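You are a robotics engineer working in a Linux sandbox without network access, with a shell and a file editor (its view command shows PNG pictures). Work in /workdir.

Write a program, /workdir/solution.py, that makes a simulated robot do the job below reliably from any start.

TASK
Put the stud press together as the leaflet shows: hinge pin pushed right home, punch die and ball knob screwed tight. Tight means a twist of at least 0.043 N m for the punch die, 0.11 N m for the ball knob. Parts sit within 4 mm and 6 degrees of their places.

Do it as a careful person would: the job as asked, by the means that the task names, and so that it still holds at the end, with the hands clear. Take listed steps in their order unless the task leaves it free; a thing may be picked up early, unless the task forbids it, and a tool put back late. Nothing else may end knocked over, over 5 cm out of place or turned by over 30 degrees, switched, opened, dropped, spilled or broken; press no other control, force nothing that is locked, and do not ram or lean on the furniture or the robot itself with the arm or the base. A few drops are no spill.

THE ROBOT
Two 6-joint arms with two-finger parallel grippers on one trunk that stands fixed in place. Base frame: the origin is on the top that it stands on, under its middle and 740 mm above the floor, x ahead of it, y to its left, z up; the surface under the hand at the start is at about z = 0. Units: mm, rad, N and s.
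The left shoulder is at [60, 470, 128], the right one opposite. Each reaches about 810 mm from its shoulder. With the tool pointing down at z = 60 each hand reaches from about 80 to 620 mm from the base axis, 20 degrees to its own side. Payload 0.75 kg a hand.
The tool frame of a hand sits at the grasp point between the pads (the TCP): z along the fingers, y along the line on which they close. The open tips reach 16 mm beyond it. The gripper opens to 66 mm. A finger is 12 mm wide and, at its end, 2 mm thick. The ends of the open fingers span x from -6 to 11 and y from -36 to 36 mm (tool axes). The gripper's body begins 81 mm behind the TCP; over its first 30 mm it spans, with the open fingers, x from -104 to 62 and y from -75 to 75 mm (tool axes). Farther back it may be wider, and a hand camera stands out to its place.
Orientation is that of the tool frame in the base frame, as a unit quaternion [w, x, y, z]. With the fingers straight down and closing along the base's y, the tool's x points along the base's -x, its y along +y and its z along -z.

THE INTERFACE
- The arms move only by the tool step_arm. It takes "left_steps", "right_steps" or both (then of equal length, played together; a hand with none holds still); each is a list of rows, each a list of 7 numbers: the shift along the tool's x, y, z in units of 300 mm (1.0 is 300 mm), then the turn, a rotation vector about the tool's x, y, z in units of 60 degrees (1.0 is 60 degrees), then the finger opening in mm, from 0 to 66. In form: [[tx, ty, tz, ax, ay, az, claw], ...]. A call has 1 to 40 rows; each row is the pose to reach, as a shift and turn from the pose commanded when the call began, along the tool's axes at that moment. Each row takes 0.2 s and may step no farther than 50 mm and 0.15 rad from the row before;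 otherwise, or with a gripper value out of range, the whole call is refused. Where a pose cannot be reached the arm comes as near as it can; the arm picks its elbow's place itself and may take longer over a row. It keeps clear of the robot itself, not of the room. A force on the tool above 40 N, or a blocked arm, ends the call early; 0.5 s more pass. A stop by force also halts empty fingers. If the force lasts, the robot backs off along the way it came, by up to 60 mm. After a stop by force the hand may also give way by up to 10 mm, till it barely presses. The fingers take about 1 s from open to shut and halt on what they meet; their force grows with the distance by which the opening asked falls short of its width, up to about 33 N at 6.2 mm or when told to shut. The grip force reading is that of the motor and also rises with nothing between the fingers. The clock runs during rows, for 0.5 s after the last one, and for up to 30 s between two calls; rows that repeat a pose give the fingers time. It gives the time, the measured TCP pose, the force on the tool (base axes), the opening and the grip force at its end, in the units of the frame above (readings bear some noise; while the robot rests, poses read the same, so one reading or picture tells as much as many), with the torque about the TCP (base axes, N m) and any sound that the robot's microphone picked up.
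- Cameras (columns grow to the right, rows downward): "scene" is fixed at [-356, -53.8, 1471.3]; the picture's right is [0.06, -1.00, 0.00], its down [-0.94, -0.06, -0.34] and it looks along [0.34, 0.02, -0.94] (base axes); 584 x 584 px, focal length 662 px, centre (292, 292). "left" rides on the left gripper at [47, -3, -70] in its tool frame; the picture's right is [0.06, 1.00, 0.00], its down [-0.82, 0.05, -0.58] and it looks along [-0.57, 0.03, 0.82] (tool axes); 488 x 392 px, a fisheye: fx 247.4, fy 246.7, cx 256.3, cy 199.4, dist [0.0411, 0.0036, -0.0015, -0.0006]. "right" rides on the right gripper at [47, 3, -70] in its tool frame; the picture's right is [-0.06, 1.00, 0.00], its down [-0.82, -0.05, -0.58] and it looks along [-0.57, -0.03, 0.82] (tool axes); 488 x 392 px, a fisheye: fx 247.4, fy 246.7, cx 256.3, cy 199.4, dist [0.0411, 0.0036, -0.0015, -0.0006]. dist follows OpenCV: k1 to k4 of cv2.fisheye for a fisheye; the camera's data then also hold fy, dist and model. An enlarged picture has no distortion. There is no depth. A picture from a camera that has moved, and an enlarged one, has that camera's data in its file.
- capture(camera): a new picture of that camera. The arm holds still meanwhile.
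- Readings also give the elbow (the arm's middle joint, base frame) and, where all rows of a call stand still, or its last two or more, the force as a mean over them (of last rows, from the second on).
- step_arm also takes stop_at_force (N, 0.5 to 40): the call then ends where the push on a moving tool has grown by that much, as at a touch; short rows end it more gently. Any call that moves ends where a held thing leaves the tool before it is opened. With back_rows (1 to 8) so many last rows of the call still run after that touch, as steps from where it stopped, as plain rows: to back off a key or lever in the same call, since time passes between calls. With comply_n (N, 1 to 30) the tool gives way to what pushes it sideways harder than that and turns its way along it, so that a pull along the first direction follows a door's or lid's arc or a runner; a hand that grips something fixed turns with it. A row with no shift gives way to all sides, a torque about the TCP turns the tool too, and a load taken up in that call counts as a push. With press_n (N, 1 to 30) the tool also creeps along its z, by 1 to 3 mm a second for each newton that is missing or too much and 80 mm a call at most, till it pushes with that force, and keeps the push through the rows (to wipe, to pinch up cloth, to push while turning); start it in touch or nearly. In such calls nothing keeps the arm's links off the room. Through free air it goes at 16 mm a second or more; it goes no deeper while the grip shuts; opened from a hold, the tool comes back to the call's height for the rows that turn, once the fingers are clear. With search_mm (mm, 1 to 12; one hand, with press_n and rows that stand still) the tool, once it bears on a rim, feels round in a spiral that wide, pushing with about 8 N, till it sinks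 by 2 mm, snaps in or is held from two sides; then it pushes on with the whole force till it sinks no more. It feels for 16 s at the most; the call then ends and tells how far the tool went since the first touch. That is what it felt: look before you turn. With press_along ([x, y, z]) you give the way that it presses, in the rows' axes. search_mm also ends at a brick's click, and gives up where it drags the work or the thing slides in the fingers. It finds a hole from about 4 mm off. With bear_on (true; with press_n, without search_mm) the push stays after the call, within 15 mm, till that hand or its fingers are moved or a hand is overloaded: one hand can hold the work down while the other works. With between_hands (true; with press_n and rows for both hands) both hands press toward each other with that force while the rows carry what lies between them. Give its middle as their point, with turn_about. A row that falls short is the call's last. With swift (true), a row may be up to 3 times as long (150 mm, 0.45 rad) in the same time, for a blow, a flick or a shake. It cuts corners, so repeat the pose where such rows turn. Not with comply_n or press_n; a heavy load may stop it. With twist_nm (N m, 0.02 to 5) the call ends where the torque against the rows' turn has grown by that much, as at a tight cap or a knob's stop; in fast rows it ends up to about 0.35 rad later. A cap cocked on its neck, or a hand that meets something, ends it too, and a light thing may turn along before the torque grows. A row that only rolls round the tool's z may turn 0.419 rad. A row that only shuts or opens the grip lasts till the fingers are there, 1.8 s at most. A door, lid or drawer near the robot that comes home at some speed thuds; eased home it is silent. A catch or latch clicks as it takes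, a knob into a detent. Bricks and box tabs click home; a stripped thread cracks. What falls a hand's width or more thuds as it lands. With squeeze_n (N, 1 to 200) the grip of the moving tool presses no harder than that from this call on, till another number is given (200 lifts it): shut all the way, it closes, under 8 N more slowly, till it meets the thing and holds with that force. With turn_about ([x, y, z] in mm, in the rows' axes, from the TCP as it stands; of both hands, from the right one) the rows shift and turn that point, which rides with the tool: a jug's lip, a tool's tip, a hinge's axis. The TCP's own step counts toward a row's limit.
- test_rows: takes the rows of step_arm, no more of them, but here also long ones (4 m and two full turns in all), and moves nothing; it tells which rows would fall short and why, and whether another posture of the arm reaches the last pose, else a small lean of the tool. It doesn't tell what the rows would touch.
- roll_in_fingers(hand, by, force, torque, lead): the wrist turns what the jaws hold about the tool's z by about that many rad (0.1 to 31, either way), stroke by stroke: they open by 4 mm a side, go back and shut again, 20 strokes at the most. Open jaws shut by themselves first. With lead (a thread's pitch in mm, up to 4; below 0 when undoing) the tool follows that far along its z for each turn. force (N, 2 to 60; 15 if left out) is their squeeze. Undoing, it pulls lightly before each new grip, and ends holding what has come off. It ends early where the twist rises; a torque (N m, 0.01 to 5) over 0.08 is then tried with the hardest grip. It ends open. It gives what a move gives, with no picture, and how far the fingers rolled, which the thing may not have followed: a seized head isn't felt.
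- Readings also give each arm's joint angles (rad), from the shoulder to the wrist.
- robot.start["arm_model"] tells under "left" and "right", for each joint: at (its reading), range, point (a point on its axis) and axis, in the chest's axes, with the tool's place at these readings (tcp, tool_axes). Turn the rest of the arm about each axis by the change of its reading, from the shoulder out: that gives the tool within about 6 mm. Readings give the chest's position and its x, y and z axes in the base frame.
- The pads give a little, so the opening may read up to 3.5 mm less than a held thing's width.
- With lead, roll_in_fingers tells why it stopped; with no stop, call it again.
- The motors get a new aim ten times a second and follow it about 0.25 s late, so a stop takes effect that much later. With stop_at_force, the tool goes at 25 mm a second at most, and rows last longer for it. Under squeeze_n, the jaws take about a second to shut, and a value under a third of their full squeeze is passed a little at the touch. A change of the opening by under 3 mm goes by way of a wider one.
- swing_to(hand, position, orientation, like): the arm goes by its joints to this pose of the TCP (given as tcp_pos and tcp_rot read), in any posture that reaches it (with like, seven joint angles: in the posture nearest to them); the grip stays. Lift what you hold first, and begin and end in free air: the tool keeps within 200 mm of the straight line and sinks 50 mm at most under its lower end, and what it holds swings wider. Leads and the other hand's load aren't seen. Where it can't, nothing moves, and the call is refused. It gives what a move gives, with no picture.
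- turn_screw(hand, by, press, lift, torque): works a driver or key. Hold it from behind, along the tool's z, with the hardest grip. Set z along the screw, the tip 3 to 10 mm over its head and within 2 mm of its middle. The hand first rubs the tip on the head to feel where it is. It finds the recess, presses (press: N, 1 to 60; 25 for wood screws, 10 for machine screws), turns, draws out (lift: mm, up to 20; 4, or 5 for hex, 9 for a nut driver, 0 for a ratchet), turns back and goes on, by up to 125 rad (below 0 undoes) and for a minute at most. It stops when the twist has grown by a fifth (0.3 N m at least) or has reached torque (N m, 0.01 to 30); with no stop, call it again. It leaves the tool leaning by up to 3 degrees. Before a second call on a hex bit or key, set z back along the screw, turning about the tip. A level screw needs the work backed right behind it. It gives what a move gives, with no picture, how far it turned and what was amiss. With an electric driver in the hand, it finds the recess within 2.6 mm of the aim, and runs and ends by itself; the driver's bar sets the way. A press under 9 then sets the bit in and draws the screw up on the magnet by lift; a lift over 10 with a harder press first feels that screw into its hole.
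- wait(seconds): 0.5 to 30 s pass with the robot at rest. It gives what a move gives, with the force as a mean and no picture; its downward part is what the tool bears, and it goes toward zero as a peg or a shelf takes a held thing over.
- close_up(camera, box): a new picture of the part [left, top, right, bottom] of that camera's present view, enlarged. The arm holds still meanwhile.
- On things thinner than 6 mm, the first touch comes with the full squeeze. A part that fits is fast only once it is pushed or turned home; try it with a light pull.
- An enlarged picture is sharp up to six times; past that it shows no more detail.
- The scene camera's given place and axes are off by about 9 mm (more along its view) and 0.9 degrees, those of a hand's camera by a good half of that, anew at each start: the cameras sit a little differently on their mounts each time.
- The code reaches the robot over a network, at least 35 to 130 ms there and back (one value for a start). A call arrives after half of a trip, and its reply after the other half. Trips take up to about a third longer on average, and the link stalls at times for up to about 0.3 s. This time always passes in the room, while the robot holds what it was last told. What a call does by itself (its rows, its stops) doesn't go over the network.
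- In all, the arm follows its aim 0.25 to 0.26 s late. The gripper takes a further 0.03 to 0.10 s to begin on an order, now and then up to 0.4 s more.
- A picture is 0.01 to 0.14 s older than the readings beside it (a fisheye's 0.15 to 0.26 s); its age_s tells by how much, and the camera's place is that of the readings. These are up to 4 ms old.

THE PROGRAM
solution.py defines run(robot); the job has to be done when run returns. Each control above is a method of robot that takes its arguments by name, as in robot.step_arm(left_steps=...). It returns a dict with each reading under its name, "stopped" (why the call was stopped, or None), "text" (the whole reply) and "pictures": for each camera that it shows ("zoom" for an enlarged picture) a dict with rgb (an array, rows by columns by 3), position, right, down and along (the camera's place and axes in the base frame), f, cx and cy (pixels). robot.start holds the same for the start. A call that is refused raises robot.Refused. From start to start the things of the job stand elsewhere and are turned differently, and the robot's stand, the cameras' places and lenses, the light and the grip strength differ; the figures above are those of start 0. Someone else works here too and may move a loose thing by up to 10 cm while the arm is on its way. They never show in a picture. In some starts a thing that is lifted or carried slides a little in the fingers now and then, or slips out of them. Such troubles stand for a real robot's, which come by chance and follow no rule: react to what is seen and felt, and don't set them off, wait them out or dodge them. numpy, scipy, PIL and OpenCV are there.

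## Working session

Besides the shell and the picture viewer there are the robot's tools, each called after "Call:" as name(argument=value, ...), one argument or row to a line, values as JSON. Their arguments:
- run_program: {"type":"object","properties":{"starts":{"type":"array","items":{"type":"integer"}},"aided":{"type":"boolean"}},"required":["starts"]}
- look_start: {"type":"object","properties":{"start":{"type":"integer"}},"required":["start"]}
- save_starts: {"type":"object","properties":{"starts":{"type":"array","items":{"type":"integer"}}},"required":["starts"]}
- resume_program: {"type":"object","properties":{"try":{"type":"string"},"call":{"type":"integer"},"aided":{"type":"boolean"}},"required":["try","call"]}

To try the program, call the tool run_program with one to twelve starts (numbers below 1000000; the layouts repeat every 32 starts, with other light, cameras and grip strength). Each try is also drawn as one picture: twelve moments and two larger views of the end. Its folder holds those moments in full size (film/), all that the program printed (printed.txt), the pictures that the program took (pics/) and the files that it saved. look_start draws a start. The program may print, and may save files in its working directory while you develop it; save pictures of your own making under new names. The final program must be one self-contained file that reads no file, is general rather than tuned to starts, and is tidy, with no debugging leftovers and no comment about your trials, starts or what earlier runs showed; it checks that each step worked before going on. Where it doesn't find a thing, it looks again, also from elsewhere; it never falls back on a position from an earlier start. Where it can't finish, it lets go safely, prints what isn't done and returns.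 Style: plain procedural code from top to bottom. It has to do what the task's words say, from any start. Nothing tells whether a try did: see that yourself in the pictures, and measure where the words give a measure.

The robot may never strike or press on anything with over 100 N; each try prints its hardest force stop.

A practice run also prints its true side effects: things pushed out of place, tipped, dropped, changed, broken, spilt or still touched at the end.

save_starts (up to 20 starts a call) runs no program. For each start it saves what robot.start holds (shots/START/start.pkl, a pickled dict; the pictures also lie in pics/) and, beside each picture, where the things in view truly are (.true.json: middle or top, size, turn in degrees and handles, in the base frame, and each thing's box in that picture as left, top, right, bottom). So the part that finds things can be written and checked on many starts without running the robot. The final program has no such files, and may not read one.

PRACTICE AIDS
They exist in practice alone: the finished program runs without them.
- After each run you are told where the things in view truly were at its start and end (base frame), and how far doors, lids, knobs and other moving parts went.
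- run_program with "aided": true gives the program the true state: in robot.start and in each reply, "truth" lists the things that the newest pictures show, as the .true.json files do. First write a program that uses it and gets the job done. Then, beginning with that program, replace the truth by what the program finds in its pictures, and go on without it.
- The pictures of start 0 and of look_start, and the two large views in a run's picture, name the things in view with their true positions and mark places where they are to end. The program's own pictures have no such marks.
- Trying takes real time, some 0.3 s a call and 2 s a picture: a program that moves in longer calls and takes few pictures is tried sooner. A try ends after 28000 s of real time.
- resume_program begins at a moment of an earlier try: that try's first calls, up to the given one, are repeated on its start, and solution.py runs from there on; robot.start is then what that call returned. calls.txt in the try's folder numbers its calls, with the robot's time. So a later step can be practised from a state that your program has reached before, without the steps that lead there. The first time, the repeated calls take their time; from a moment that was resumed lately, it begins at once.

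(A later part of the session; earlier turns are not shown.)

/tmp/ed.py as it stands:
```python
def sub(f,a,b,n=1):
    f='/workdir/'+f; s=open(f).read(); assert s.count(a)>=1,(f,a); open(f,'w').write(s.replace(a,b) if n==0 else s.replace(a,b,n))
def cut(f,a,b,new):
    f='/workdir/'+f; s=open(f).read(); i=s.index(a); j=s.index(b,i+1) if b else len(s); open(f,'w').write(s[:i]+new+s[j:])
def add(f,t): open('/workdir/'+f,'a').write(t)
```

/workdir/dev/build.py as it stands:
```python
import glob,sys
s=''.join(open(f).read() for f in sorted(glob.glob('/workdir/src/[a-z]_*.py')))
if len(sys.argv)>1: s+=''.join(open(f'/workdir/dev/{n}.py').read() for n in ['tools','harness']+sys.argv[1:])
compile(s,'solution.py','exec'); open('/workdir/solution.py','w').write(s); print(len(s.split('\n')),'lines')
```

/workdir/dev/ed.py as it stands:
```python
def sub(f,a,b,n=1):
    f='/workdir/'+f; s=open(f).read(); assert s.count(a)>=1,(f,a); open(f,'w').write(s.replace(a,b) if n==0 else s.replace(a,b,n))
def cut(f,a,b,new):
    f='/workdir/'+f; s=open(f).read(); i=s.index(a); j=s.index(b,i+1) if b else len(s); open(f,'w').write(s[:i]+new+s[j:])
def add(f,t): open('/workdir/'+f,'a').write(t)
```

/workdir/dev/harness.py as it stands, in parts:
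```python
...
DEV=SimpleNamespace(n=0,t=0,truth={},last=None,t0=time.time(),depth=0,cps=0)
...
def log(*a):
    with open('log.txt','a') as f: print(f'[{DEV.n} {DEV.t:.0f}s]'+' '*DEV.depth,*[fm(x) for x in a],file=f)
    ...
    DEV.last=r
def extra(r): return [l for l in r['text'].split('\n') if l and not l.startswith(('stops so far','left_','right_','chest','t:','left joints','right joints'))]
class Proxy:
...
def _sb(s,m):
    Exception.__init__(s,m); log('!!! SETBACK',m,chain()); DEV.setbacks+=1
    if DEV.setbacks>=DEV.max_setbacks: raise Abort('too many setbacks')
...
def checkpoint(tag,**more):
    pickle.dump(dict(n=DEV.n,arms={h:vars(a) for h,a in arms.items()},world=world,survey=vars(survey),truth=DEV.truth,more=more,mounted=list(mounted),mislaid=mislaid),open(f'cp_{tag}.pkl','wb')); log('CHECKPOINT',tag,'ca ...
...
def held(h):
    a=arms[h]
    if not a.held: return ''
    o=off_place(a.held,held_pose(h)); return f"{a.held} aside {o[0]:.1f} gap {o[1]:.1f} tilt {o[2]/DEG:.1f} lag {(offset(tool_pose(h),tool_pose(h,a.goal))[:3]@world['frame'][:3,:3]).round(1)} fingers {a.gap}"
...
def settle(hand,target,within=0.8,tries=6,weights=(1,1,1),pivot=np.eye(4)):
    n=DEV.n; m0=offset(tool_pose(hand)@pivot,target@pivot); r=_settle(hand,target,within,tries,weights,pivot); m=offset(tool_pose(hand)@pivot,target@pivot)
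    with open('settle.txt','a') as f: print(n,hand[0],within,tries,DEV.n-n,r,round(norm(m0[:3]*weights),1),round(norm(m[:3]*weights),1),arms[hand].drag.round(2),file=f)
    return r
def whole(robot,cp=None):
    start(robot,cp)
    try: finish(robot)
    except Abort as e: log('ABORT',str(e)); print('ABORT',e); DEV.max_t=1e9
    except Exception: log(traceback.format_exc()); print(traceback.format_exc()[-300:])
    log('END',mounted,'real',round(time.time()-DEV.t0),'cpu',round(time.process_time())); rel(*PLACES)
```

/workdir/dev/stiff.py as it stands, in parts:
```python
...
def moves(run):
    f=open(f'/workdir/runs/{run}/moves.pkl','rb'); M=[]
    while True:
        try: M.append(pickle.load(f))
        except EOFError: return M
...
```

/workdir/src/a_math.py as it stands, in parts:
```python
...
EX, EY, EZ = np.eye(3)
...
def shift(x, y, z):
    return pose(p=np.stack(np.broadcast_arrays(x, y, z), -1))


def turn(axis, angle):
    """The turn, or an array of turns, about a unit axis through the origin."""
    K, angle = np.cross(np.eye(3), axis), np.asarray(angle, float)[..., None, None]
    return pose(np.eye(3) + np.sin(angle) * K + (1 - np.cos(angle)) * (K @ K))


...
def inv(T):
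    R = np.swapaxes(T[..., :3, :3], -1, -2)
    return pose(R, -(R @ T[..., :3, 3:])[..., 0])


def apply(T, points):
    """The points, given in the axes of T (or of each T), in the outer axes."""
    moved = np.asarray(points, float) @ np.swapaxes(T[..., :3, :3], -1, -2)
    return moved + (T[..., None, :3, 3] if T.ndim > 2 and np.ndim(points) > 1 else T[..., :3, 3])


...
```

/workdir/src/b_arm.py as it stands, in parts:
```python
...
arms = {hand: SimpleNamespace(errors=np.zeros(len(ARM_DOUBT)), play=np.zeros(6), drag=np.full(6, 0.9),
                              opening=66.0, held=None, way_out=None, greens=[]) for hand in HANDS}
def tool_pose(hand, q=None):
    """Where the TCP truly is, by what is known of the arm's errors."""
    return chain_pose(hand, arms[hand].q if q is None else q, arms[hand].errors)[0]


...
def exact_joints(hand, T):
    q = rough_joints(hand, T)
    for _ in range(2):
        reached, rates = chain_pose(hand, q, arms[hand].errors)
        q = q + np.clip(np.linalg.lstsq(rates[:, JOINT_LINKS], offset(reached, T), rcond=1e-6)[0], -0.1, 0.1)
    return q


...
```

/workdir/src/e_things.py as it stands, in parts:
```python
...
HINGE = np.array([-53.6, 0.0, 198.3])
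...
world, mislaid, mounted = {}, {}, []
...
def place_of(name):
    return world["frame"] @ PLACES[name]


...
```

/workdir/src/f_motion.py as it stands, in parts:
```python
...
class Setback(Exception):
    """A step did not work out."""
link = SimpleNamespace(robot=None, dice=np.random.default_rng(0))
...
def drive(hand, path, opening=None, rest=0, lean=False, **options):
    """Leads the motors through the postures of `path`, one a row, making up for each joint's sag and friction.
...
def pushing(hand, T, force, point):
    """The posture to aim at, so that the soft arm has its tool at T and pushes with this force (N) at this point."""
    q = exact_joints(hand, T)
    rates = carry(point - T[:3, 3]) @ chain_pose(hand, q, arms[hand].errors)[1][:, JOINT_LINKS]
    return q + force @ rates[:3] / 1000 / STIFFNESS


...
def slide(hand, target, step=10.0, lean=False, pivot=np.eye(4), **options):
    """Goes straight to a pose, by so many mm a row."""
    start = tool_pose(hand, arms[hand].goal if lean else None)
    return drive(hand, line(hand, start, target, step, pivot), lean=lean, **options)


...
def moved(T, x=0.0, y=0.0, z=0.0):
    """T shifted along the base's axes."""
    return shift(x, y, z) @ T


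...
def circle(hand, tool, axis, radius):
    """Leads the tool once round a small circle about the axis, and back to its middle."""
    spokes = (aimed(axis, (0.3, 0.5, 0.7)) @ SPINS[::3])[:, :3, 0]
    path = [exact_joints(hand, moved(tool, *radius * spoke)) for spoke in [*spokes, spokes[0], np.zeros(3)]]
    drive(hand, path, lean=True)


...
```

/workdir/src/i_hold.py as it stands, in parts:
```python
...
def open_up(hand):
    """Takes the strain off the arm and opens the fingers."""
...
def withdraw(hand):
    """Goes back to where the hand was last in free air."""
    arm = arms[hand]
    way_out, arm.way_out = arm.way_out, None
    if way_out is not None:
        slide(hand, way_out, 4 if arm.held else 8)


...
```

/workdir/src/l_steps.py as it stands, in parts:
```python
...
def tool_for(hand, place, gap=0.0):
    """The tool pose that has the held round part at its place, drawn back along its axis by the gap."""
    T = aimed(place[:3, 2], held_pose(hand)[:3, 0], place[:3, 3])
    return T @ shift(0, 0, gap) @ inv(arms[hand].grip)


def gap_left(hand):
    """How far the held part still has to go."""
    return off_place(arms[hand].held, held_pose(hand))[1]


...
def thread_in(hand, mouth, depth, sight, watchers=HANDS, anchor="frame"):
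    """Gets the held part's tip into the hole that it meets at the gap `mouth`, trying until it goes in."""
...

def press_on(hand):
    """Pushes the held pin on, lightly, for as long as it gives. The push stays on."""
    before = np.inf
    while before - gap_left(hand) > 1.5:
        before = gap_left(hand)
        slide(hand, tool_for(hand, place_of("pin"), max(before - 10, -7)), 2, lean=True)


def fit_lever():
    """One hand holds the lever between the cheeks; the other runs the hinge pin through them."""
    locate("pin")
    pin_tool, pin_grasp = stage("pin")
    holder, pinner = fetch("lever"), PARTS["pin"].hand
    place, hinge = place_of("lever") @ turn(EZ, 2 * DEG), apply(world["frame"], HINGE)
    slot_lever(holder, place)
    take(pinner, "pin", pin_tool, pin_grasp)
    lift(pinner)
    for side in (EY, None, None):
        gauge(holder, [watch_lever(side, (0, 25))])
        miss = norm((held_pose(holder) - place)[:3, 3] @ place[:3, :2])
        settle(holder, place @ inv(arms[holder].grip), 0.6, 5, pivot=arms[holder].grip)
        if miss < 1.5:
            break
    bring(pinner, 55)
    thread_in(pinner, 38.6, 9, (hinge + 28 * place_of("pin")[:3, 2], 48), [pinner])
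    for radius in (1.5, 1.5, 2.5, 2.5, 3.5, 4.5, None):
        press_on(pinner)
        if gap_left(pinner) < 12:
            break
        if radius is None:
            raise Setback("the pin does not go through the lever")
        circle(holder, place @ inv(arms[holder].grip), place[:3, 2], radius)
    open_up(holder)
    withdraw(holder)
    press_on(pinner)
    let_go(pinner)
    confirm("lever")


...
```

```bash
cd /workdir && python3 - <<'E'
exec(open('dev/ed.py').read())
cut('src/l_steps.py','def press_on','def fit_lever','''def pin_push(hand, force, twist=0.0):
    """The posture in which the hand pushes the held pin on with this force, turned by so much about its axis."""
    place = place_of("pin")
    tool = place @ turn(EZ, twist) @ inv(place) @ tool_for(hand, place, gap_left(hand) - 2)
    return pushing(hand, tool, -force * place[:3, 2], tool[:3, 3])


def press_on(hand):
    """Pushes the held pin on, lightly, for as long as it gives. The push stays on."""
    before = np.inf
    while before - gap_left(hand) > 1.5:
        before = gap_left(hand)
        drive(hand, np.linspace(arms[hand].goal, pin_push(hand, 3.5), 6)[1:], lean=True)


def run_pin_through(holder, pinner, place):
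    for radius in (1.5, 1.5, 2.5, 2.5, 3.5, 4.5, None):
        press_on(pinner)
        if gap_left(pinner) < 12:
            break
        if radius is None:
            raise Setback("the pin does not go through the lever")
        circle(holder, place @ inv(arms[holder].grip), place[:3, 2], radius)


''')
cut('src/l_steps.py','''    for radius in (1.5, 1.5, 2.5, 2.5, 3.5, 4.5, None):
        press_on(pinner)
        if gap_left(pinner) < 12:
            break
        if radius is None:
            raise Setback("the pin does not go through the lever")
        circle(holder, place @ inv(arms[holder].grip), place[:3, 2], radius)
    open_up''','    withdraw(holder)','''    run_pin_through(holder, pinner, place)
    open_up(holder)
''')
E
cat > dev/pintrial.py <<'E'
def both(paths):
    global send
    keep,rows=send,{}
    def fake(hand,r,**o): rows.setdefault(hand,[]).extend(r); return dict(stopped=None)
    send=fake
    try:
        for h,p in paths.items(): drive(h,p,lean=True)
    finally: send=keep
    n=max(map(len,rows.values())); rows={h:r+r[-1:]*(n-len(r)) for h,r in rows.items()}
    if len(rows)==1: return send(*list(rows.items())[0])
    r=send('left',rows['left'],right_steps=rows['right'])
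    if r['stopped']:
        for a in arms.values(): a.goal=a.q
    return r
def one_round(kind,holder,pinner,place,k,centre):
    N=32; t=np.arange(1,N+1); ph=link.dice.uniform(0,6.28)
    rad=(2.2,3.2,2.2,4.2,3,2)[k%6]*np.sin(np.pi*t/N)**0.7
    spiral=[exact_joints(holder,centre@shift(r*np.cos(a),r*np.sin(a),0)@inv(arms[holder].grip)) for r,a in zip(np.nan_to_num(rad),ph+t*2*np.pi/10.7)]
    P=place_of('pin'); g0=arms[pinner].goal; up=np.minimum(t/4,1)
    def blend(qs): return [g0+(q-g0)*u for q,u in zip(qs,up)]
    tw=0.14*np.sin(t*2*np.pi/8)
    if kind=='A': paths={pinner:blend([pin_push(pinner,4)]*N),holder:spiral}
    if kind=='B': paths={pinner:blend([pin_push(pinner,4,a) for a in tw])}
    if kind=='C': paths={pinner:blend([pin_push(pinner,4,a) for a in tw]),holder:spiral}
    if kind=='D': paths={pinner:blend([exact_joints(pinner,tool_for(pinner,P,gap_left(pinner)-10))]*N),holder:spiral}
    if kind=='F': paths={pinner:blend([pin_push(pinner,3+2.5*np.cos(a)) for a in t*2*np.pi/4]),holder:spiral}
    if kind=='G':
        T=tool_for(pinner,P,gap_left(pinner)-2); w=1.5*np.sin(np.pi*t/N)**0.5
        paths={pinner:blend([pushing(pinner,moved(T,*P[:3,:2]@[r*np.cos(a),r*np.sin(a)]),-4*P[:3,2],T[:3,3]) for r,a in zip(np.nan_to_num(w),t*2*np.pi/6)]),holder:spiral}
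    both(paths)
def run_pin_through(holder,pinner,place):
    checkpoint('pinline'); P=place_of('pin'); hinge=apply(world['frame'],HINGE)
    kinds=[] if getattr(DEV,'tried',0) else list(link.dice.permutation(list('ABCDFG')))*2
    DEV.tried=1
    for kind in kinds:
        centre=place@shift(*link.dice.normal(0,0.6,2),0)
        settle(holder,centre@inv(arms[holder].grip),0.6,3,pivot=arms[holder].grip)
        gaps=[gap_left(pinner)]
        for k in range(4):
            one_round(kind,holder,pinner,place,k,centre); gaps.append(gap_left(pinner))
            if gaps[-1]<13: break
        log('TRIAL',kind,np.array(gaps),held(pinner))
        for k in range(5):
            if gap_left(pinner)>30.5: break
            a=exact_joints(pinner,tool_for(pinner,P,32.5)); T=tool_for(pinner,P,32)
            if k: a=pushing(pinner,T,(0.8*k)*P[:3,2],T[:3,3])
            drive(pinner,np.linspace(arms[pinner].goal,a,10)[1:],lean=True)
            if k>=1 and gap_left(pinner)<30.5: circle(holder,place@inv(arms[holder].grip),place[:3,2],1.5)
        slide(pinner,tool_pose(pinner),5,lean=True)
        if gap_left(pinner)<29.5: log('TRIAL stuck',held(pinner)); break
        if gap_left(pinner)>36.5:
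            slide(pinner,tool_for(pinner,P,44),3); thread_in(pinner,38.6,9,(hinge+28*P[:3,2],48),[pinner])
    for k in range(10):
        if gap_left(pinner)<12: return
        one_round('CFG'[k%3],holder,pinner,place,k,place); log('FINAL','CFG'[k%3],held(pinner))
    raise Setback("the pin does not go through the lever")
DEV.max_t=2500
def run(robot): whole(robot)
E
python3 dev/build.py pintrial && sed -i "s/ and not l.startswith(('stops so far',/ and not l.strip().startswith(('stops so far',/" dev/harness.py && grep -n "def extra" dev/harness.py | cut -c1-200; python3 - <<'E'
import pickle
f=open('/workdir/runs/046_start5/moves.pkl','rb')
E
grep -m3 "stops so far" runs/046_start5/log.txt | cut -c1-200
```

```text
2732 lines
19:def extra(r): return [l for l in r['text'].split('\n') if l and not l.strip().startswith(('stops so far','left_','right_','chest','t:','left joints','right joints'))]
[203 552s]      > step_arm {} stopped in row 3 (left hand): the force on the tool passed its limit at 40 N (the readings are from after the stop); the commanded pose is now the measured one ['stops so
[204 553s]       > step_arm {} None ['stops so far: 1, the hardest at 40 N']
[205 554s]       > step_arm {} None ['stops so far: 1, the hardest at 40 N']
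```

Call:
run_program(
  starts=[1,2,4,6,7,8,9,10,11,12,13,15],
  aided=true,
)

```text
start 1: the program ran to its end; ended at 1626 s after 724 calls; force stops 0; side effects: none; picture: runs/047_start1/film.png
truly, at the start (base frame, mm): stud press frame middle [184.0, -27.0, 105.0], turned -87.0 degrees; cup die middle [180.0, 288.0, 46.0], turned -85.0 degrees; return spring middle [187.0, 219.0, 61.0], turned -85.0 degrees; ram middle [39.0, 261.0, 48.0], turned 15.0 degrees; press lever middle [194.0, -217.0, 23.0], turned -72.0 degrees; hinge pin middle [194.0, 58.0, 7.0], turned -98.0 degrees; punch die middle [103.0, 302.0, 21.0], turned -75.0 degrees; ball knob middle [-14.0, -104.0, 16.0], turned 12.0 degrees; stud press leaflet middle [462.0, 24.0, 133.0], turned -89.0 degrees; lever tray middle [183.0, -211.0, 9.0], turned -90.0 degrees; die tray middle [198.0, 255.0, 29.0], turned -85.0 degrees
truly, at the end (base frame, mm): stud press frame middle [210.0, 1.0, 105.0], turned 41.0 degrees; cup die middle [233.0, -26.0, 35.0], turned 103.0 degrees; return spring middle [233.0, -27.0, 165.0], turned 103.0 degrees; ram middle [233.0, -26.0, 140.0], turned -160.0 degrees; press lever middle [260.0, -58.0, 229.0], turned 40.0 degrees; hinge pin middle [203.0, 18.0, 199.0], turned 131.0 degrees; punch die middle [233.0, -25.0, 85.0], turned 153.0 degrees; ball knob middle [329.0, -139.0, 266.0], turned -169.0 degrees; die tray middle [196.0, 256.0, 29.0], turned -84.0 degrees; lever tray middle [183.0, -211.0, 9.0], turned -90.0 degrees; stud press leaflet middle [462.0, 24.0, 133.0], turned -89.0 degrees
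The stud press is put together.

start 2: the program ran to its end; ended at 1990 s after 969 calls; force stops 0; side effects: none; picture: runs/047_start2/film.png
truly, at the start (base frame, mm): stud press frame middle [240.0, 11.0, 105.0], turned 162.0 degrees; cup die middle [150.0, 245.0, 46.0], turned -90.0 degrees; return spring middle [150.0, 175.0, 61.0], turned -90.0 degrees; ram middle [27.0, 89.0, 48.0], turned 13.0 degrees; press lever middle [176.0, -212.0, 23.0], turned -72.0 degrees; hinge pin middle [300.0, 152.0, 7.0], turned 8.0 degrees; punch die middle [92.0, 27.0, 15.0], turned 168.0 degrees; ball knob middle [-6.0, -203.0, 16.0], turned -150.0 degrees; stud press leaflet middle [438.0, 10.0, 133.0], turned -88.0 degrees; lever tray middle [165.0, -205.0, 9.0], turned -90.0 degrees; die tray middle [165.0, 210.0, 29.0], turned -90.0 degrees
truly, at the end (base frame, mm): stud press frame middle [199.0, 14.0, 105.0], turned 41.0 degrees; cup die middle [222.0, -13.0, 35.0], turned -71.0 degrees; return spring middle [222.0, -13.0, 165.0], turned 95.0 degrees; ram middle [222.0, -13.0, 140.0], turned 134.0 degrees; press lever middle [251.0, -43.0, 229.0], turned 42.0 degrees; hinge pin middle [193.0, 32.0, 199.0], turned 131.0 degrees; ball knob middle [323.0, -122.0, 265.0], turned -17.0 degrees; die tray middle [165.0, 211.0, 29.0], turned -90.0 degrees; stud press leaflet middle [438.0, 10.0, 133.0], turned -88.0 degrees; lever tray middle [165.0, -205.0, 9.0], turned -90.0 degrees
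Setback: the knob cannot be made out in the fingers
Setback: the knob cannot be made out in the fingers
Setback: the knob cannot be made out in the fingers
ABORT too many setbacks

start 4: the program ran to its end; ended at 1850 s after 707 calls; force stops 0; side effects: none; picture: runs/047_start4/film.png
truly, at the start (base frame, mm): stud press frame middle [178.0, -10.0, 105.0], turned 110.0 degrees; cup die middle [150.0, 245.0, 46.0], turned -90.0 degrees; return spring middle [150.0, 175.0, 61.0], turned -90.0 degrees; ram middle [-3.0, 139.0, 48.0], turned 59.0 degrees; press lever middle [200.0, -251.0, 23.0], turned -70.0 degrees; hinge pin middle [197.0, 91.0, 7.0], turned -116.0 degrees; punch die middle [152.0, 321.0, 15.0], turned 99.0 degrees; ball knob middle [23.0, -80.0, 16.0], turned -112.0 degrees; die tray middle [165.0, 210.0, 29.0], turned -90.0 degrees; stud press leaflet middle [461.0, 14.0, 133.0], turned -92.0 degrees; lever tray middle [188.0, -245.0, 9.0], turned -87.0 degrees
truly, at the end (base frame, mm): stud press frame middle [168.0, -25.0, 105.0], turned 43.0 degrees; cup die middle [192.0, -50.0, 35.0], turned -64.0 degrees; return spring middle [192.0, -50.0, 165.0], turned 115.0 degrees; ram middle [192.0, -51.0, 140.0], turned 83.0 degrees; press lever middle [223.0, -79.0, 229.0], turned 45.0 degrees; hinge pin middle [160.0, -8.0, 199.0], turned 134.0 degrees; punch die middle [192.0, -50.0, 85.0], turned 101.0 degrees; ball knob middle [303.0, -159.0, 269.0], turned 60.0 degrees; die tray middle [165.0, 211.0, 29.0], turned -90.0 degrees; lever tray middle [188.0, -245.0, 9.0], turned -87.0 degrees
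Setback: there is nothing to turn between the fingers
Setback: not found: knob
Setback: not found: knob
ABORT too many setbacks

start 6: the program ran to its end; ended at 1564 s after 684 calls; force stops 0; side effects: none; picture: runs/047_start6/film.png
truly, at the start (base frame, mm): stud press frame middle [209.0, -1.0, 105.0], turned 92.0 degrees; cup die middle [149.0, 267.0, 46.0], turned -94.0 degrees; return spring middle [144.0, 197.0, 61.0], turned -94.0 degrees; ram middle [142.0, 141.0, 48.0], turned 79.0 degrees; press lever middle [194.0, -239.0, 23.0], turned -78.0 degrees; hinge pin middle [188.0, 162.0, 13.0], turned -86.0 degrees; punch die middle [75.0, 109.0, 15.0], turned -179.0 degrees; ball knob middle [-13.0, -94.0, 16.0], turned 119.0 degrees; stud press leaflet middle [461.0, -12.0, 133.0], turned -89.0 degrees; die tray middle [161.0, 231.0, 29.0], turned -94.0 degrees; lever tray middle [184.0, -231.0, 9.0], turned -95.0 degrees
truly, at the end (base frame, mm): stud press frame middle [180.0, -16.0, 105.0], turned 52.0 degrees; cup die middle [208.0, -38.0, 35.0], turned 121.0 degrees; return spring middle [207.0, -39.0, 165.0], turned -37.0 degrees; ram middle [208.0, -38.0, 140.0], turned -120.0 degrees; press lever middle [297.0, -43.0, 5.0], turned -165.0 degrees; hinge pin middle [272.0, 72.0, 7.0], turned -88.0 degrees; punch die middle [208.0, -38.0, 85.0], turned -145.0 degrees; ball knob middle [-13.0, -94.0, 16.0], turned 119.0 degrees; stud press leaflet middle [470.0, -11.0, 133.0], turned -90.0 degrees; die tray middle [159.0, 235.0, 29.0], turned -94.0 degrees; lever tray middle [183.0, -232.0, 9.0], turned -96.0 degrees
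Setback: the lever does not sit right
Setback: the fingers missed the pin
Setback: there is no way to take the lever
ABORT too many setbacks

start 7: the program ran to its end; ended at 1028 s after 375 calls; force stops 0; side effects: none; picture: runs/047_start7/film.png
truly, at the start (base frame, mm): stud press frame middle [235.0, -1.0, 105.0], turned -95.0 degrees; cup die middle [150.0, 245.0, 46.0], turned -90.0 degrees; return spring middle [150.0, 175.0, 61.0], turned -90.0 degrees; ram middle [287.0, 224.0, 48.0], turned 97.0 degrees; press lever middle [193.0, -212.0, 23.0], turned -79.0 degrees; hinge pin middle [280.0, 114.0, 7.0], turned 123.0 degrees; punch die middle [39.0, 169.0, 15.0], turned -63.0 degrees; ball knob middle [-1.0, -93.0, 16.0], turned 20.0 degrees; stud press leaflet middle [460.0, -52.0, 133.0], turned -93.0 degrees; die tray middle [165.0, 210.0, 29.0], turned -90.0 degrees; lever tray middle [182.0, -204.0, 9.0], turned -96.0 degrees
truly, at the end (base frame, mm): stud press frame middle [171.0, 12.0, 105.0], turned 39.0 degrees; cup die middle [193.0, -15.0, 35.0], turned -84.0 degrees; return spring middle [194.0, -15.0, 165.0], turned 10.0 degrees; ram middle [193.0, -15.0, 140.0], turned 135.0 degrees; press lever middle [193.0, -212.0, 23.0], turned -79.0 degrees; hinge pin middle [280.0, 114.0, 7.0], turned 123.0 degrees; punch die middle [190.0, -13.0, 203.0], turned 13.0 degrees; ball knob middle [-1.0, -93.0, 16.0], turned 20.0 degrees; die tray middle [164.0, 210.0, 29.0], turned -90.0 degrees; lever tray middle [182.0, -204.0, 9.0], turned -96.0 degrees; stud press leaflet middle [460.0, -52.0, 133.0], turned -93.0 degrees
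Setback: not found: punch
Setback: the punch is not where it was
Setback: the punch is not where it was
ABORT too many setbacks

start 8: the program ran to its end; ended at 1903 s after 740 calls; force stops 0; side effects: press ball is still touched; picture: runs/047_start8/film.png
truly, at the start (base frame, mm): stud press frame middle [215.0, 7.0, 105.0], turned -96.0 degrees; cup die middle [148.0, 245.0, 46.0], turned -89.0 degrees; return spring middle [149.0, 175.0, 61.0], turned -89.0 degrees; ram middle [128.0, 120.0, 48.0], turned -81.0 degrees; press lever middle [162.0, -271.0, 23.0], turned -59.0 degrees; hinge pin middle [186.0, 143.0, 13.0], turned 86.0 degrees; punch die middle [180.0, 405.0, 15.0], turned -123.0 degrees; ball knob middle [13.0, -102.0, 16.0], turned -113.0 degrees; die tray middle [164.0, 210.0, 29.0], turned -89.0 degrees; stud press leaflet middle [447.0, -21.0, 133.0], turned -90.0 degrees; lever tray middle [150.0, -267.0, 9.0], turned -77.0 degrees
truly, at the end (base frame, mm): stud press frame middle [177.0, 4.0, 105.0], turned 40.0 degrees; cup die middle [200.0, -23.0, 35.0], turned -73.0 degrees; return spring middle [200.0, -23.0, 165.0], turned 97.0 degrees; ram middle [200.0, -23.0, 140.0], turned 126.0 degrees; press lever middle [220.0, -55.0, 237.0], turned 37.0 degrees; hinge pin middle [170.0, 21.0, 198.0], turned 130.0 degrees; punch die middle [200.0, -23.0, 85.0], turned -166.0 degrees; ball knob middle [284.0, -143.0, 288.0], turned 34.0 degrees; stud press leaflet middle [447.0, -21.0, 133.0], turned -90.0 degrees; lever tray middle [150.0, -267.0, 9.0], turned -77.0 degrees; die tray middle [164.0, 212.0, 29.0], turned -90.0 degrees
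Setback: not found: punch
Setback: the punch is not where it was
Setback: not found: punch
ABORT too many setbacks

start 9: the program ran to its end; ended at 976 s after 377 calls; force stops 0; side effects: none; picture: runs/047_start9/film.png
truly, at the start (base frame, mm): stud press frame middle [149.0, 8.0, 105.0], turned 153.0 degrees; cup die middle [84.0, 269.0, 46.0], turned -85.0 degrees; return spring middle [90.0, 199.0, 61.0], turned -85.0 degrees; ram middle [27.0, 168.0, 54.0], turned -159.0 degrees; press lever middle [98.0, -259.0, 23.0], turned -82.0 degrees; hinge pin middle [262.0, 198.0, 7.0], turned -40.0 degrees; punch die middle [-1.0, 266.0, 21.0], turned 160.0 degrees; ball knob middle [-1.0, -179.0, 22.0], turned -100.0 degrees; die tray middle [102.0, 235.0, 29.0], turned -85.0 degrees; stud press leaflet middle [414.0, 41.0, 133.0], turned -89.0 degrees; lever tray middle [88.0, -250.0, 9.0], turned -100.0 degrees
truly, at the end (base frame, mm): stud press frame middle [167.0, -6.0, 105.0], turned 39.0 degrees; cup die middle [188.0, -33.0, 35.0], turned -76.0 degrees; return spring middle [188.0, -33.0, 165.0], turned 0.0 degrees; ram middle [189.0, -34.0, 140.0], turned -153.0 degrees; press lever middle [98.0, -259.0, 23.0], turned -82.0 degrees; hinge pin middle [262.0, 198.0, 7.0], turned -40.0 degrees; punch die middle [192.0, -33.0, 203.0], turned -132.0 degrees; ball knob middle [-1.0, -179.0, 22.0], turned -100.0 degrees; lever tray middle [88.0, -250.0, 9.0], turned -100.0 degrees; stud press leaflet middle [414.0, 41.0, 133.0], turned -89.0 degrees; die tray middle [102.0, 235.0, 29.0], turned -85.0 degrees
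Setback: the punch cannot be made out in the fingers
Setback: the punch is not where it was
Setback: not found: punch
ABORT too many setbacks

start 10: the program ran to its end; ended at 1907 s after 1109 calls; force stops 0; side effects: press ball is still touched; picture: runs/047_start10/film.png
truly, at the start (base frame, mm): stud press frame middle [180.0, 8.0, 105.0], turned -156.0 degrees; cup die middle [150.0, 245.0, 46.0], turned -90.0 degrees; return spring middle [150.0, 175.0, 61.0], turned -90.0 degrees; ram middle [43.0, 155.0, 48.0], turned 154.0 degrees; press lever middle [194.0, -249.0, 23.0], turned -67.0 degrees; hinge pin middle [318.0, 197.0, 7.0], turned 129.0 degrees; punch die middle [52.0, 305.0, 15.0], turned 31.0 degrees; ball knob middle [-10.0, -86.0, 16.0], turned 72.0 degrees; die tray middle [165.0, 210.0, 29.0], turned -90.0 degrees; lever tray middle [183.0, -244.0, 9.0], turned -84.0 degrees; stud press leaflet middle [447.0, 7.0, 133.0], turned -89.0 degrees
truly, at the end (base frame, mm): stud press frame middle [213.0, -10.0, 105.0], turned 49.0 degrees; cup die middle [239.0, -33.0, 35.0], turned 131.0 degrees; return spring middle [239.0, -33.0, 165.0], turned 88.0 degrees; ram middle [239.0, -33.0, 140.0], turned 128.0 degrees; press lever middle [268.0, -62.0, 229.0], turned 47.0 degrees; hinge pin middle [203.0, 7.0, 199.0], turned 139.0 degrees; punch die middle [239.0, -32.0, 85.0], turned -120.0 degrees; ball knob middle [356.0, -138.0, 272.0], turned 33.0 degrees; stud press leaflet middle [451.0, 6.0, 133.0], turned -90.0 degrees; lever tray middle [183.0, -244.0, 9.0], turned -84.0 degrees; die tray middle [163.0, 213.0, 29.0], turned -90.0 degrees
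Setback: the lever cannot be made out in the fingers
Setback: the knob cannot be made out in the fingers
Setback: the knob does not go in
ABORT too many setbacks

start 11: the program ran to its end; ended at 1332 s after 600 calls; force stops 1, the hardest at 40 N; side effects: press ball is still touched; picture: runs/047_start11/film.png
truly, at the start (base frame, mm): stud press frame middle [241.0, 51.0, 105.0], turned -91.0 degrees; cup die middle [133.0, 306.0, 46.0], turned -93.0 degrees; return spring middle [130.0, 236.0, 61.0], turned -93.0 degrees; ram middle [317.0, 182.0, 48.0], turned -154.0 degrees; press lever middle [193.0, -161.0, 23.0], turned -67.0 degrees; hinge pin middle [258.0, 236.0, 14.0], turned -68.0 degrees; punch die middle [99.0, 293.0, 21.0], turned -150.0 degrees; ball knob middle [-13.0, -106.0, 16.0], turned 143.0 degrees; die tray middle [147.0, 270.0, 29.0], turned -93.0 degrees; stud press leaflet middle [460.0, 75.0, 133.0], turned -91.0 degrees
truly, at the end (base frame, mm): stud press frame middle [160.0, 50.0, 105.0], turned 43.0 degrees; cup die middle [184.0, 24.0, 35.0], turned 87.0 degrees; return spring middle [183.0, 24.0, 165.0], turned -16.0 degrees; ram middle [184.0, 24.0, 140.0], turned 35.0 degrees; press lever middle [205.0, -6.0, 240.0], turned 40.0 degrees; hinge pin middle [152.0, 67.0, 198.0], turned 133.0 degrees; punch die middle [184.0, 24.0, 85.0], turned 72.0 degrees; ball knob middle [269.0, -84.0, 290.0], turned -57.0 degrees; lever tray middle [181.0, -156.0, 9.0], turned -85.0 degrees; stud press leaflet middle [460.0, 75.0, 133.0], turned -91.0 degrees; die tray middle [143.0, 272.0, 29.0], turned -92.0 degrees
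Setback: there is no way to take the pin
Setback: there is no way to take the pin
Setback: there is no way to take the pin
ABORT too many setbacks

start 12: the program ran to its end; ended at 1456 s after 650 calls; force stops 0; side effects: none; picture: runs/047_start12/film.png
truly, at the start (base frame, mm): stud press frame middle [230.0, 49.0, 105.0], turned 88.0 degrees; cup die middle [159.0, 269.0, 46.0], turned -92.0 degrees; return spring middle [156.0, 199.0, 61.0], turned -92.0 degrees; ram middle [2.0, 270.0, 48.0], turned -70.0 degrees; press lever middle [191.0, -204.0, 23.0], turned -67.0 degrees; hinge pin middle [202.0, 157.0, 16.0], turned -75.0 degrees; punch die middle [7.0, 183.0, 15.0], turned 9.0 degrees; ball knob middle [-15.0, -192.0, 16.0], turned 115.0 degrees; die tray middle [172.0, 233.0, 29.0], turned -92.0 degrees; stud press leaflet middle [460.0, 14.0, 133.0], turned -89.0 degrees; lever tray middle [179.0, -198.0, 9.0], turned -85.0 degrees
truly, at the end (base frame, mm): stud press frame middle [194.0, 31.0, 105.0], turned 41.0 degrees; cup die middle [216.0, 4.0, 35.0], turned 99.0 degrees; return spring middle [217.0, 4.0, 165.0], turned -80.0 degrees; ram middle [217.0, 5.0, 140.0], turned -109.0 degrees; press lever middle [242.0, -29.0, 229.0], turned 39.0 degrees; hinge pin middle [186.0, 48.0, 199.0], turned 130.0 degrees; punch die middle [216.0, 5.0, 85.0], turned 46.0 degrees; ball knob middle [313.0, -117.0, 269.0], turned 23.0 degrees; stud press leaflet middle [460.0, 14.0, 133.0], turned -89.0 degrees; die tray middle [170.0, 236.0, 29.0], turned -92.0 degrees; lever tray middle [179.0, -198.0, 9.0], turned -85.0 degrees
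Setback: the punch does not sit right
Setback: the pin is not home
Setback: there is nothing to turn between the fingers
ABORT too many setbacks

start 13: the program ran to its end; ended at 1255 s after 458 calls; force stops 0; side effects: none; picture: runs/047_start13/film.png
truly, at the start (base frame, mm): stud press frame middle [213.0, 10.0, 105.0], turned 173.0 degrees; cup die middle [150.0, 245.0, 46.0], turned -90.0 degrees; return spring middle [150.0, 175.0, 61.0], turned -90.0 degrees; ram middle [193.0, 386.0, 48.0], turned -1.0 degrees; press lever middle [181.0, -218.0, 23.0], turned -72.0 degrees; hinge pin middle [252.0, 152.0, 14.0], turned 158.0 degrees; punch die middle [74.0, 243.0, 21.0], turned 81.0 degrees; ball knob middle [-15.0, -174.0, 16.0], turned 77.0 degrees; stud press leaflet middle [454.0, 75.0, 133.0], turned -98.0 degrees; die tray middle [165.0, 210.0, 29.0], turned -90.0 degrees; lever tray middle [170.0, -211.0, 9.0], turned -89.0 degrees
truly, at the end (base frame, mm): stud press frame middle [187.0, -5.0, 105.0], turned 40.0 degrees; cup die middle [209.0, -32.0, 35.0], turned 89.0 degrees; return spring middle [210.0, -33.0, 165.0], turned 97.0 degrees; ram middle [210.0, -32.0, 140.0], turned 165.0 degrees; press lever middle [181.0, -218.0, 23.0], turned -72.0 degrees; hinge pin middle [250.0, 153.0, 14.0], turned 158.0 degrees; punch die middle [118.0, -48.0, 7.0], turned -145.0 degrees; ball knob middle [-15.0, -174.0, 16.0], turned 77.0 degrees; die tray middle [165.0, 211.0, 29.0], turned -90.0 degrees; lever tray middle [170.0, -211.0, 9.0], turned -89.0 degrees; stud press leaflet middle [454.0, 75.0, 133.0], turned -98.0 degrees
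Setback: not found: punch
Setback: not found: punch
ABORT too many setbacks

start 15: the program ran to its end; ended at 1542 s after 823 calls; force stops 0; side effects: press ball is still touched; picture: runs/047_start15/film.png
truly, at the start (base frame, mm): stud press frame middle [218.0, 15.0, 105.0], turned -15.0 degrees; cup die middle [150.0, 245.0, 46.0], turned -90.0 degrees; return spring middle [150.0, 175.0, 61.0], turned -90.0 degrees; ram middle [216.0, 298.0, 48.0], turned -73.0 degrees; press lever middle [165.0, -240.0, 23.0], turned -70.0 degrees; hinge pin middle [284.0, 225.0, 13.0], turned 97.0 degrees; punch die middle [105.0, 178.0, 21.0], turned 31.0 degrees; ball knob middle [90.0, -19.0, 16.0], turned -90.0 degrees; stud press leaflet middle [447.0, -96.0, 133.0], turned -94.0 degrees; die tray middle [165.0, 210.0, 29.0], turned -90.0 degrees; lever tray middle [153.0, -234.0, 9.0], turned -88.0 degrees
truly, at the end (base frame, mm): stud press frame middle [225.0, 18.0, 105.0], turned 40.0 degrees; cup die middle [248.0, -9.0, 35.0], turned 92.0 degrees; return spring middle [248.0, -8.0, 165.0], turned -48.0 degrees; ram middle [248.0, -8.0, 140.0], turned 74.0 degrees; press lever middle [272.0, -41.0, 229.0], turned 39.0 degrees; hinge pin middle [218.0, 36.0, 199.0], turned 130.0 degrees; punch die middle [248.0, -8.0, 85.0], turned -94.0 degrees; ball knob middle [305.0, -130.0, 342.0], turned 170.0 degrees; stud press leaflet middle [447.0, -96.0, 133.0], turned -94.0 degrees; die tray middle [165.0, 210.0, 29.0], turned -90.0 degrees; lever tray middle [153.0, -234.0, 9.0], turned -88.0 degrees
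Setback: the knob does not go in
Setback: the knob does not go in
Setback: the knob's hole points aside
ABORT too many setbacks
```

```bash
cd /workdir; for s in 1 2 4 6 8 10 11 12 15; do echo "== $s: $(grep -h 'TRIAL' runs/047_start$s/log.txt | sed -e 's/.*TRIAL //' -e 's/ pin aside.*//' -e 's/\.[0-9]//g' -e 's/, /,/g' -e 's/ \[/[/' | tr '\n' ' ') $(grep -c FINAL runs/047_start$s/log.txt)"; done; grep -H "SETBACK\|REFUSED" runs/047_start*/log.txt | sed -e 's/runs.047_start//' -e 's/.log.txt//' -e 's/  */ /g' -e 's/>_sb//' -e 's/whole>//' -e 's/!!! SETBACK//' | cut -c1-170; grep -h "END" runs/047_start*/log.txt | cut -c1-150
```

```text
== 1: F[35,22,8] C[31,17,4] D[32,21,11] G[34,21,7] B[33,18,3] A[30,13,0] F[32,16,1] C[30,14,1] D[32,26,26,25,26] G[31,16,2] B[32,20,6] A[32,16,3]  2
== 2: B[30,17,3] G[32,20,8] D[31,24,16,7] A[31,19,9] F[35,27,11] C[32,19,5] B[34,21,7] G[30,17,5] D[32,23,15,8] A[32,18,8] F[30,17,4] C[33,18,4]  2
== 4: B[28,15,2] C[31,16,3] G[33,19,7] D[30,19,8] A[30,16,5] F[31,14,1] B[30,15,1] C[31,17,4] G[30,16,3] D[30,19,9] A[30,16,7] F[30,16,3] stuck  2
== 6: D[26,20,17,14,13] A[30,17,11] F[32,11] C[33,17,9] G[32,15,5] B[33,17,8] D[32,20,16,14,12] A[30,13,5] F[31,10] C[32,16,8] G[32,15,6] B[33,18,8]  2
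== 8: G[30,19,7] B[33,19,6] C[30,17,4] F[31,15,0] D[32,20,10] A[32,19,7] G[32,18,5] B[31,17,3] C[32,18,4] F[31,17,3] D[32,21,8] A[34,22,11]  2
== 10: C[28,12] G[29,16,3] D[30,18,5] stuck  2
== 11: A[29,17,5] G[30,16,4] D[29,17,16,15,13] stuck  2
== 12: F[29,17,8] D[31,22,13,5] B[31,18,6] G[30,17,5] A[31,18,6] C[32,18,4] F[32,18,8] D[35,24,14,5] B[31,18,4] G[30,17,5] A[30,17,5] C[33,19,5]  2
== 15: F[29,16,1] C[34,18,3] B[30,14,1] G[33,17,3] A[31,28,15,4] D[31,22,12] F[34,15,1] C[31,15,0] B[33,16,0] G[31,18,6] A[31,13,0] D[30,19,14,10]  2
10:[555 1006s]  the lever cannot be made out in the fingers fit_lever>gauge
10:[776 1478s]  the knob cannot be made out in the fingers fit_knob>thread_in>line_up>gauge
10:[940 1690s]  the knob does not go in fit_knob>thread_in
10:[1108 1906s]  the knob does not go in fit_knob>thread_in
11:[353 750s]  there is no way to take the pin fit_lever>stage>restage
11:[368 779s]  there is no way to take the pin fit_lever>stage>restage
11:[383 807s]  there is no way to take the pin fit_lever>stage>restage
11:[599 1331s]  there is nothing to turn between the fingers fit_knob>screw_home
12:[291 638s]  the punch does not sit right fit_punch>confirm
12:[542 1268s]  the pin is not home fit_pin
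12:[632 1414s]  there is nothing to turn between the fingers fit_knob>screw_home
12:[649 1456s]  the knob is not where it was fit_knob>fetch>take>last_look
13:[361 841s]  not found: punch fit_punch>fetch>stage>restage>locate>seek
13:[414 1076s]  not found: punch locate>seek
13:[435 1139s]  the left arm has no free way locate>seek>look_closely>two_views>go_and_see>go_to_best
13:[457 1254s]  there is no way to take the punch fit_punch>fetch>stage>restage
15:[629 1253s]  the knob does not go in fit_knob>thread_in
15:[777 1446s]  the knob does not go in fit_knob>thread_in
15:[820 1535s]  the knob's hole points aside fit_knob
15:[822 1541s]  the right arm has no free way clear_hands>put_down>go_to_best
2:[694 1458s]  the knob cannot be made out in the fingers fit_knob>thread_in>line_up>gauge
2:[738 1543s]  the knob cannot be made out in the fingers fit_knob>thread_in>line_up>gauge
2:[811 1670s]  the knob cannot be made out in the fingers fit_knob>thread_in>line_up>gauge
2:[968 1990s]  the knob does not sit right fit_knob>confirm
4:[528 1220s]  there is nothing to turn between the fingers fit_knob>screw_home
4:[592 1435s]  not found: knob locate>seek
4:[649 1641s]  not found: knob locate>seek
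4:[706 1844s]  not found: knob locate>seek
6:[589 1333s]  the lever does not sit right fit_lever>confirm
6:[628 1436s]  the fingers missed the pin fit_lever>stage>restage>take
6:[668 1530s]  there is no way to take the lever fit_lever>fetch>stage>restage
6:[683 1563s]  there is no way to take the lever fit_lever>fetch>stage>restage
7:[295 725s]  not found: punch fit_punch>fetch>stage>restage>locate>seek
7:[306 754s]  the punch is not where it was fit_punch>fetch>take>last_look
7:[319 783s]  the punch is not where it was fit_punch>fetch>take>last_look
7:[374 1018s]  not found: punch locate>seek
8:[316 784s]  not found: punch fit_punch>fetch>stage>restage>locate>seek
8:[331 822s]  the punch is not where it was fit_punch>fetch>take>last_look
8:[384 1056s]  not found: punch locate>seek
8:[739 1903s]  there is nothing to turn between the fingers fit_knob>screw_home
9:[242 512s]  the punch cannot be made out in the fingers fit_punch>line_up>gauge
9:[310 726s]  the punch is not where it was fit_punch>fetch>stage>restage>take>last_look
9:[364 939s]  not found: punch locate>seek
9:[376 976s]  the punch is not where it was fit_punch>fetch>stage>restage>take>last_look
[723 1626s] END ['cup', 'spring', 'ram', 'punch', 'lever', 'knob', 'pin'] real 2628 cpu 96
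[1108 1906s] END ['cup', 'spring', 'ram', 'punch', 'lever', 'pin'] real 3148 cpu 130
[599 1331s] END ['cup', 'spring', 'ram', 'punch', 'lever', 'pin'] real 2207 cpu 99
[649 1456s] END ['cup', 'spring', 'ram', 'punch', 'lever', 'pin'] real 2436 cpu 99
[457 1254s] END ['cup', 'spring', 'ram'] real 1897 cpu 371
[822 1541s] END ['cup', 'spring', 'ram', 'punch', 'lever', 'pin'] real 2685 cpu 105
[968 1990s] END ['cup', 'spring', 'ram', 'punch', 'lever', 'pin'] real 3102 cpu 144
[706 1844s] END ['cup', 'spring', 'ram', 'punch', 'lever', 'pin'] real 2810 cpu 343
[683 1563s] END ['cup', 'spring', 'ram', 'punch'] real 2649 cpu 131
[374 1018s] END ['cup', 'spring', 'ram'] real 1527 cpu 301
[739 1903s] END ['cup', 'spring', 'ram', 'punch', 'lever', 'pin'] real 2957 cpu 371
[376 976s] END ['cup', 'spring', 'ram'] real 1434 cpu 257
```

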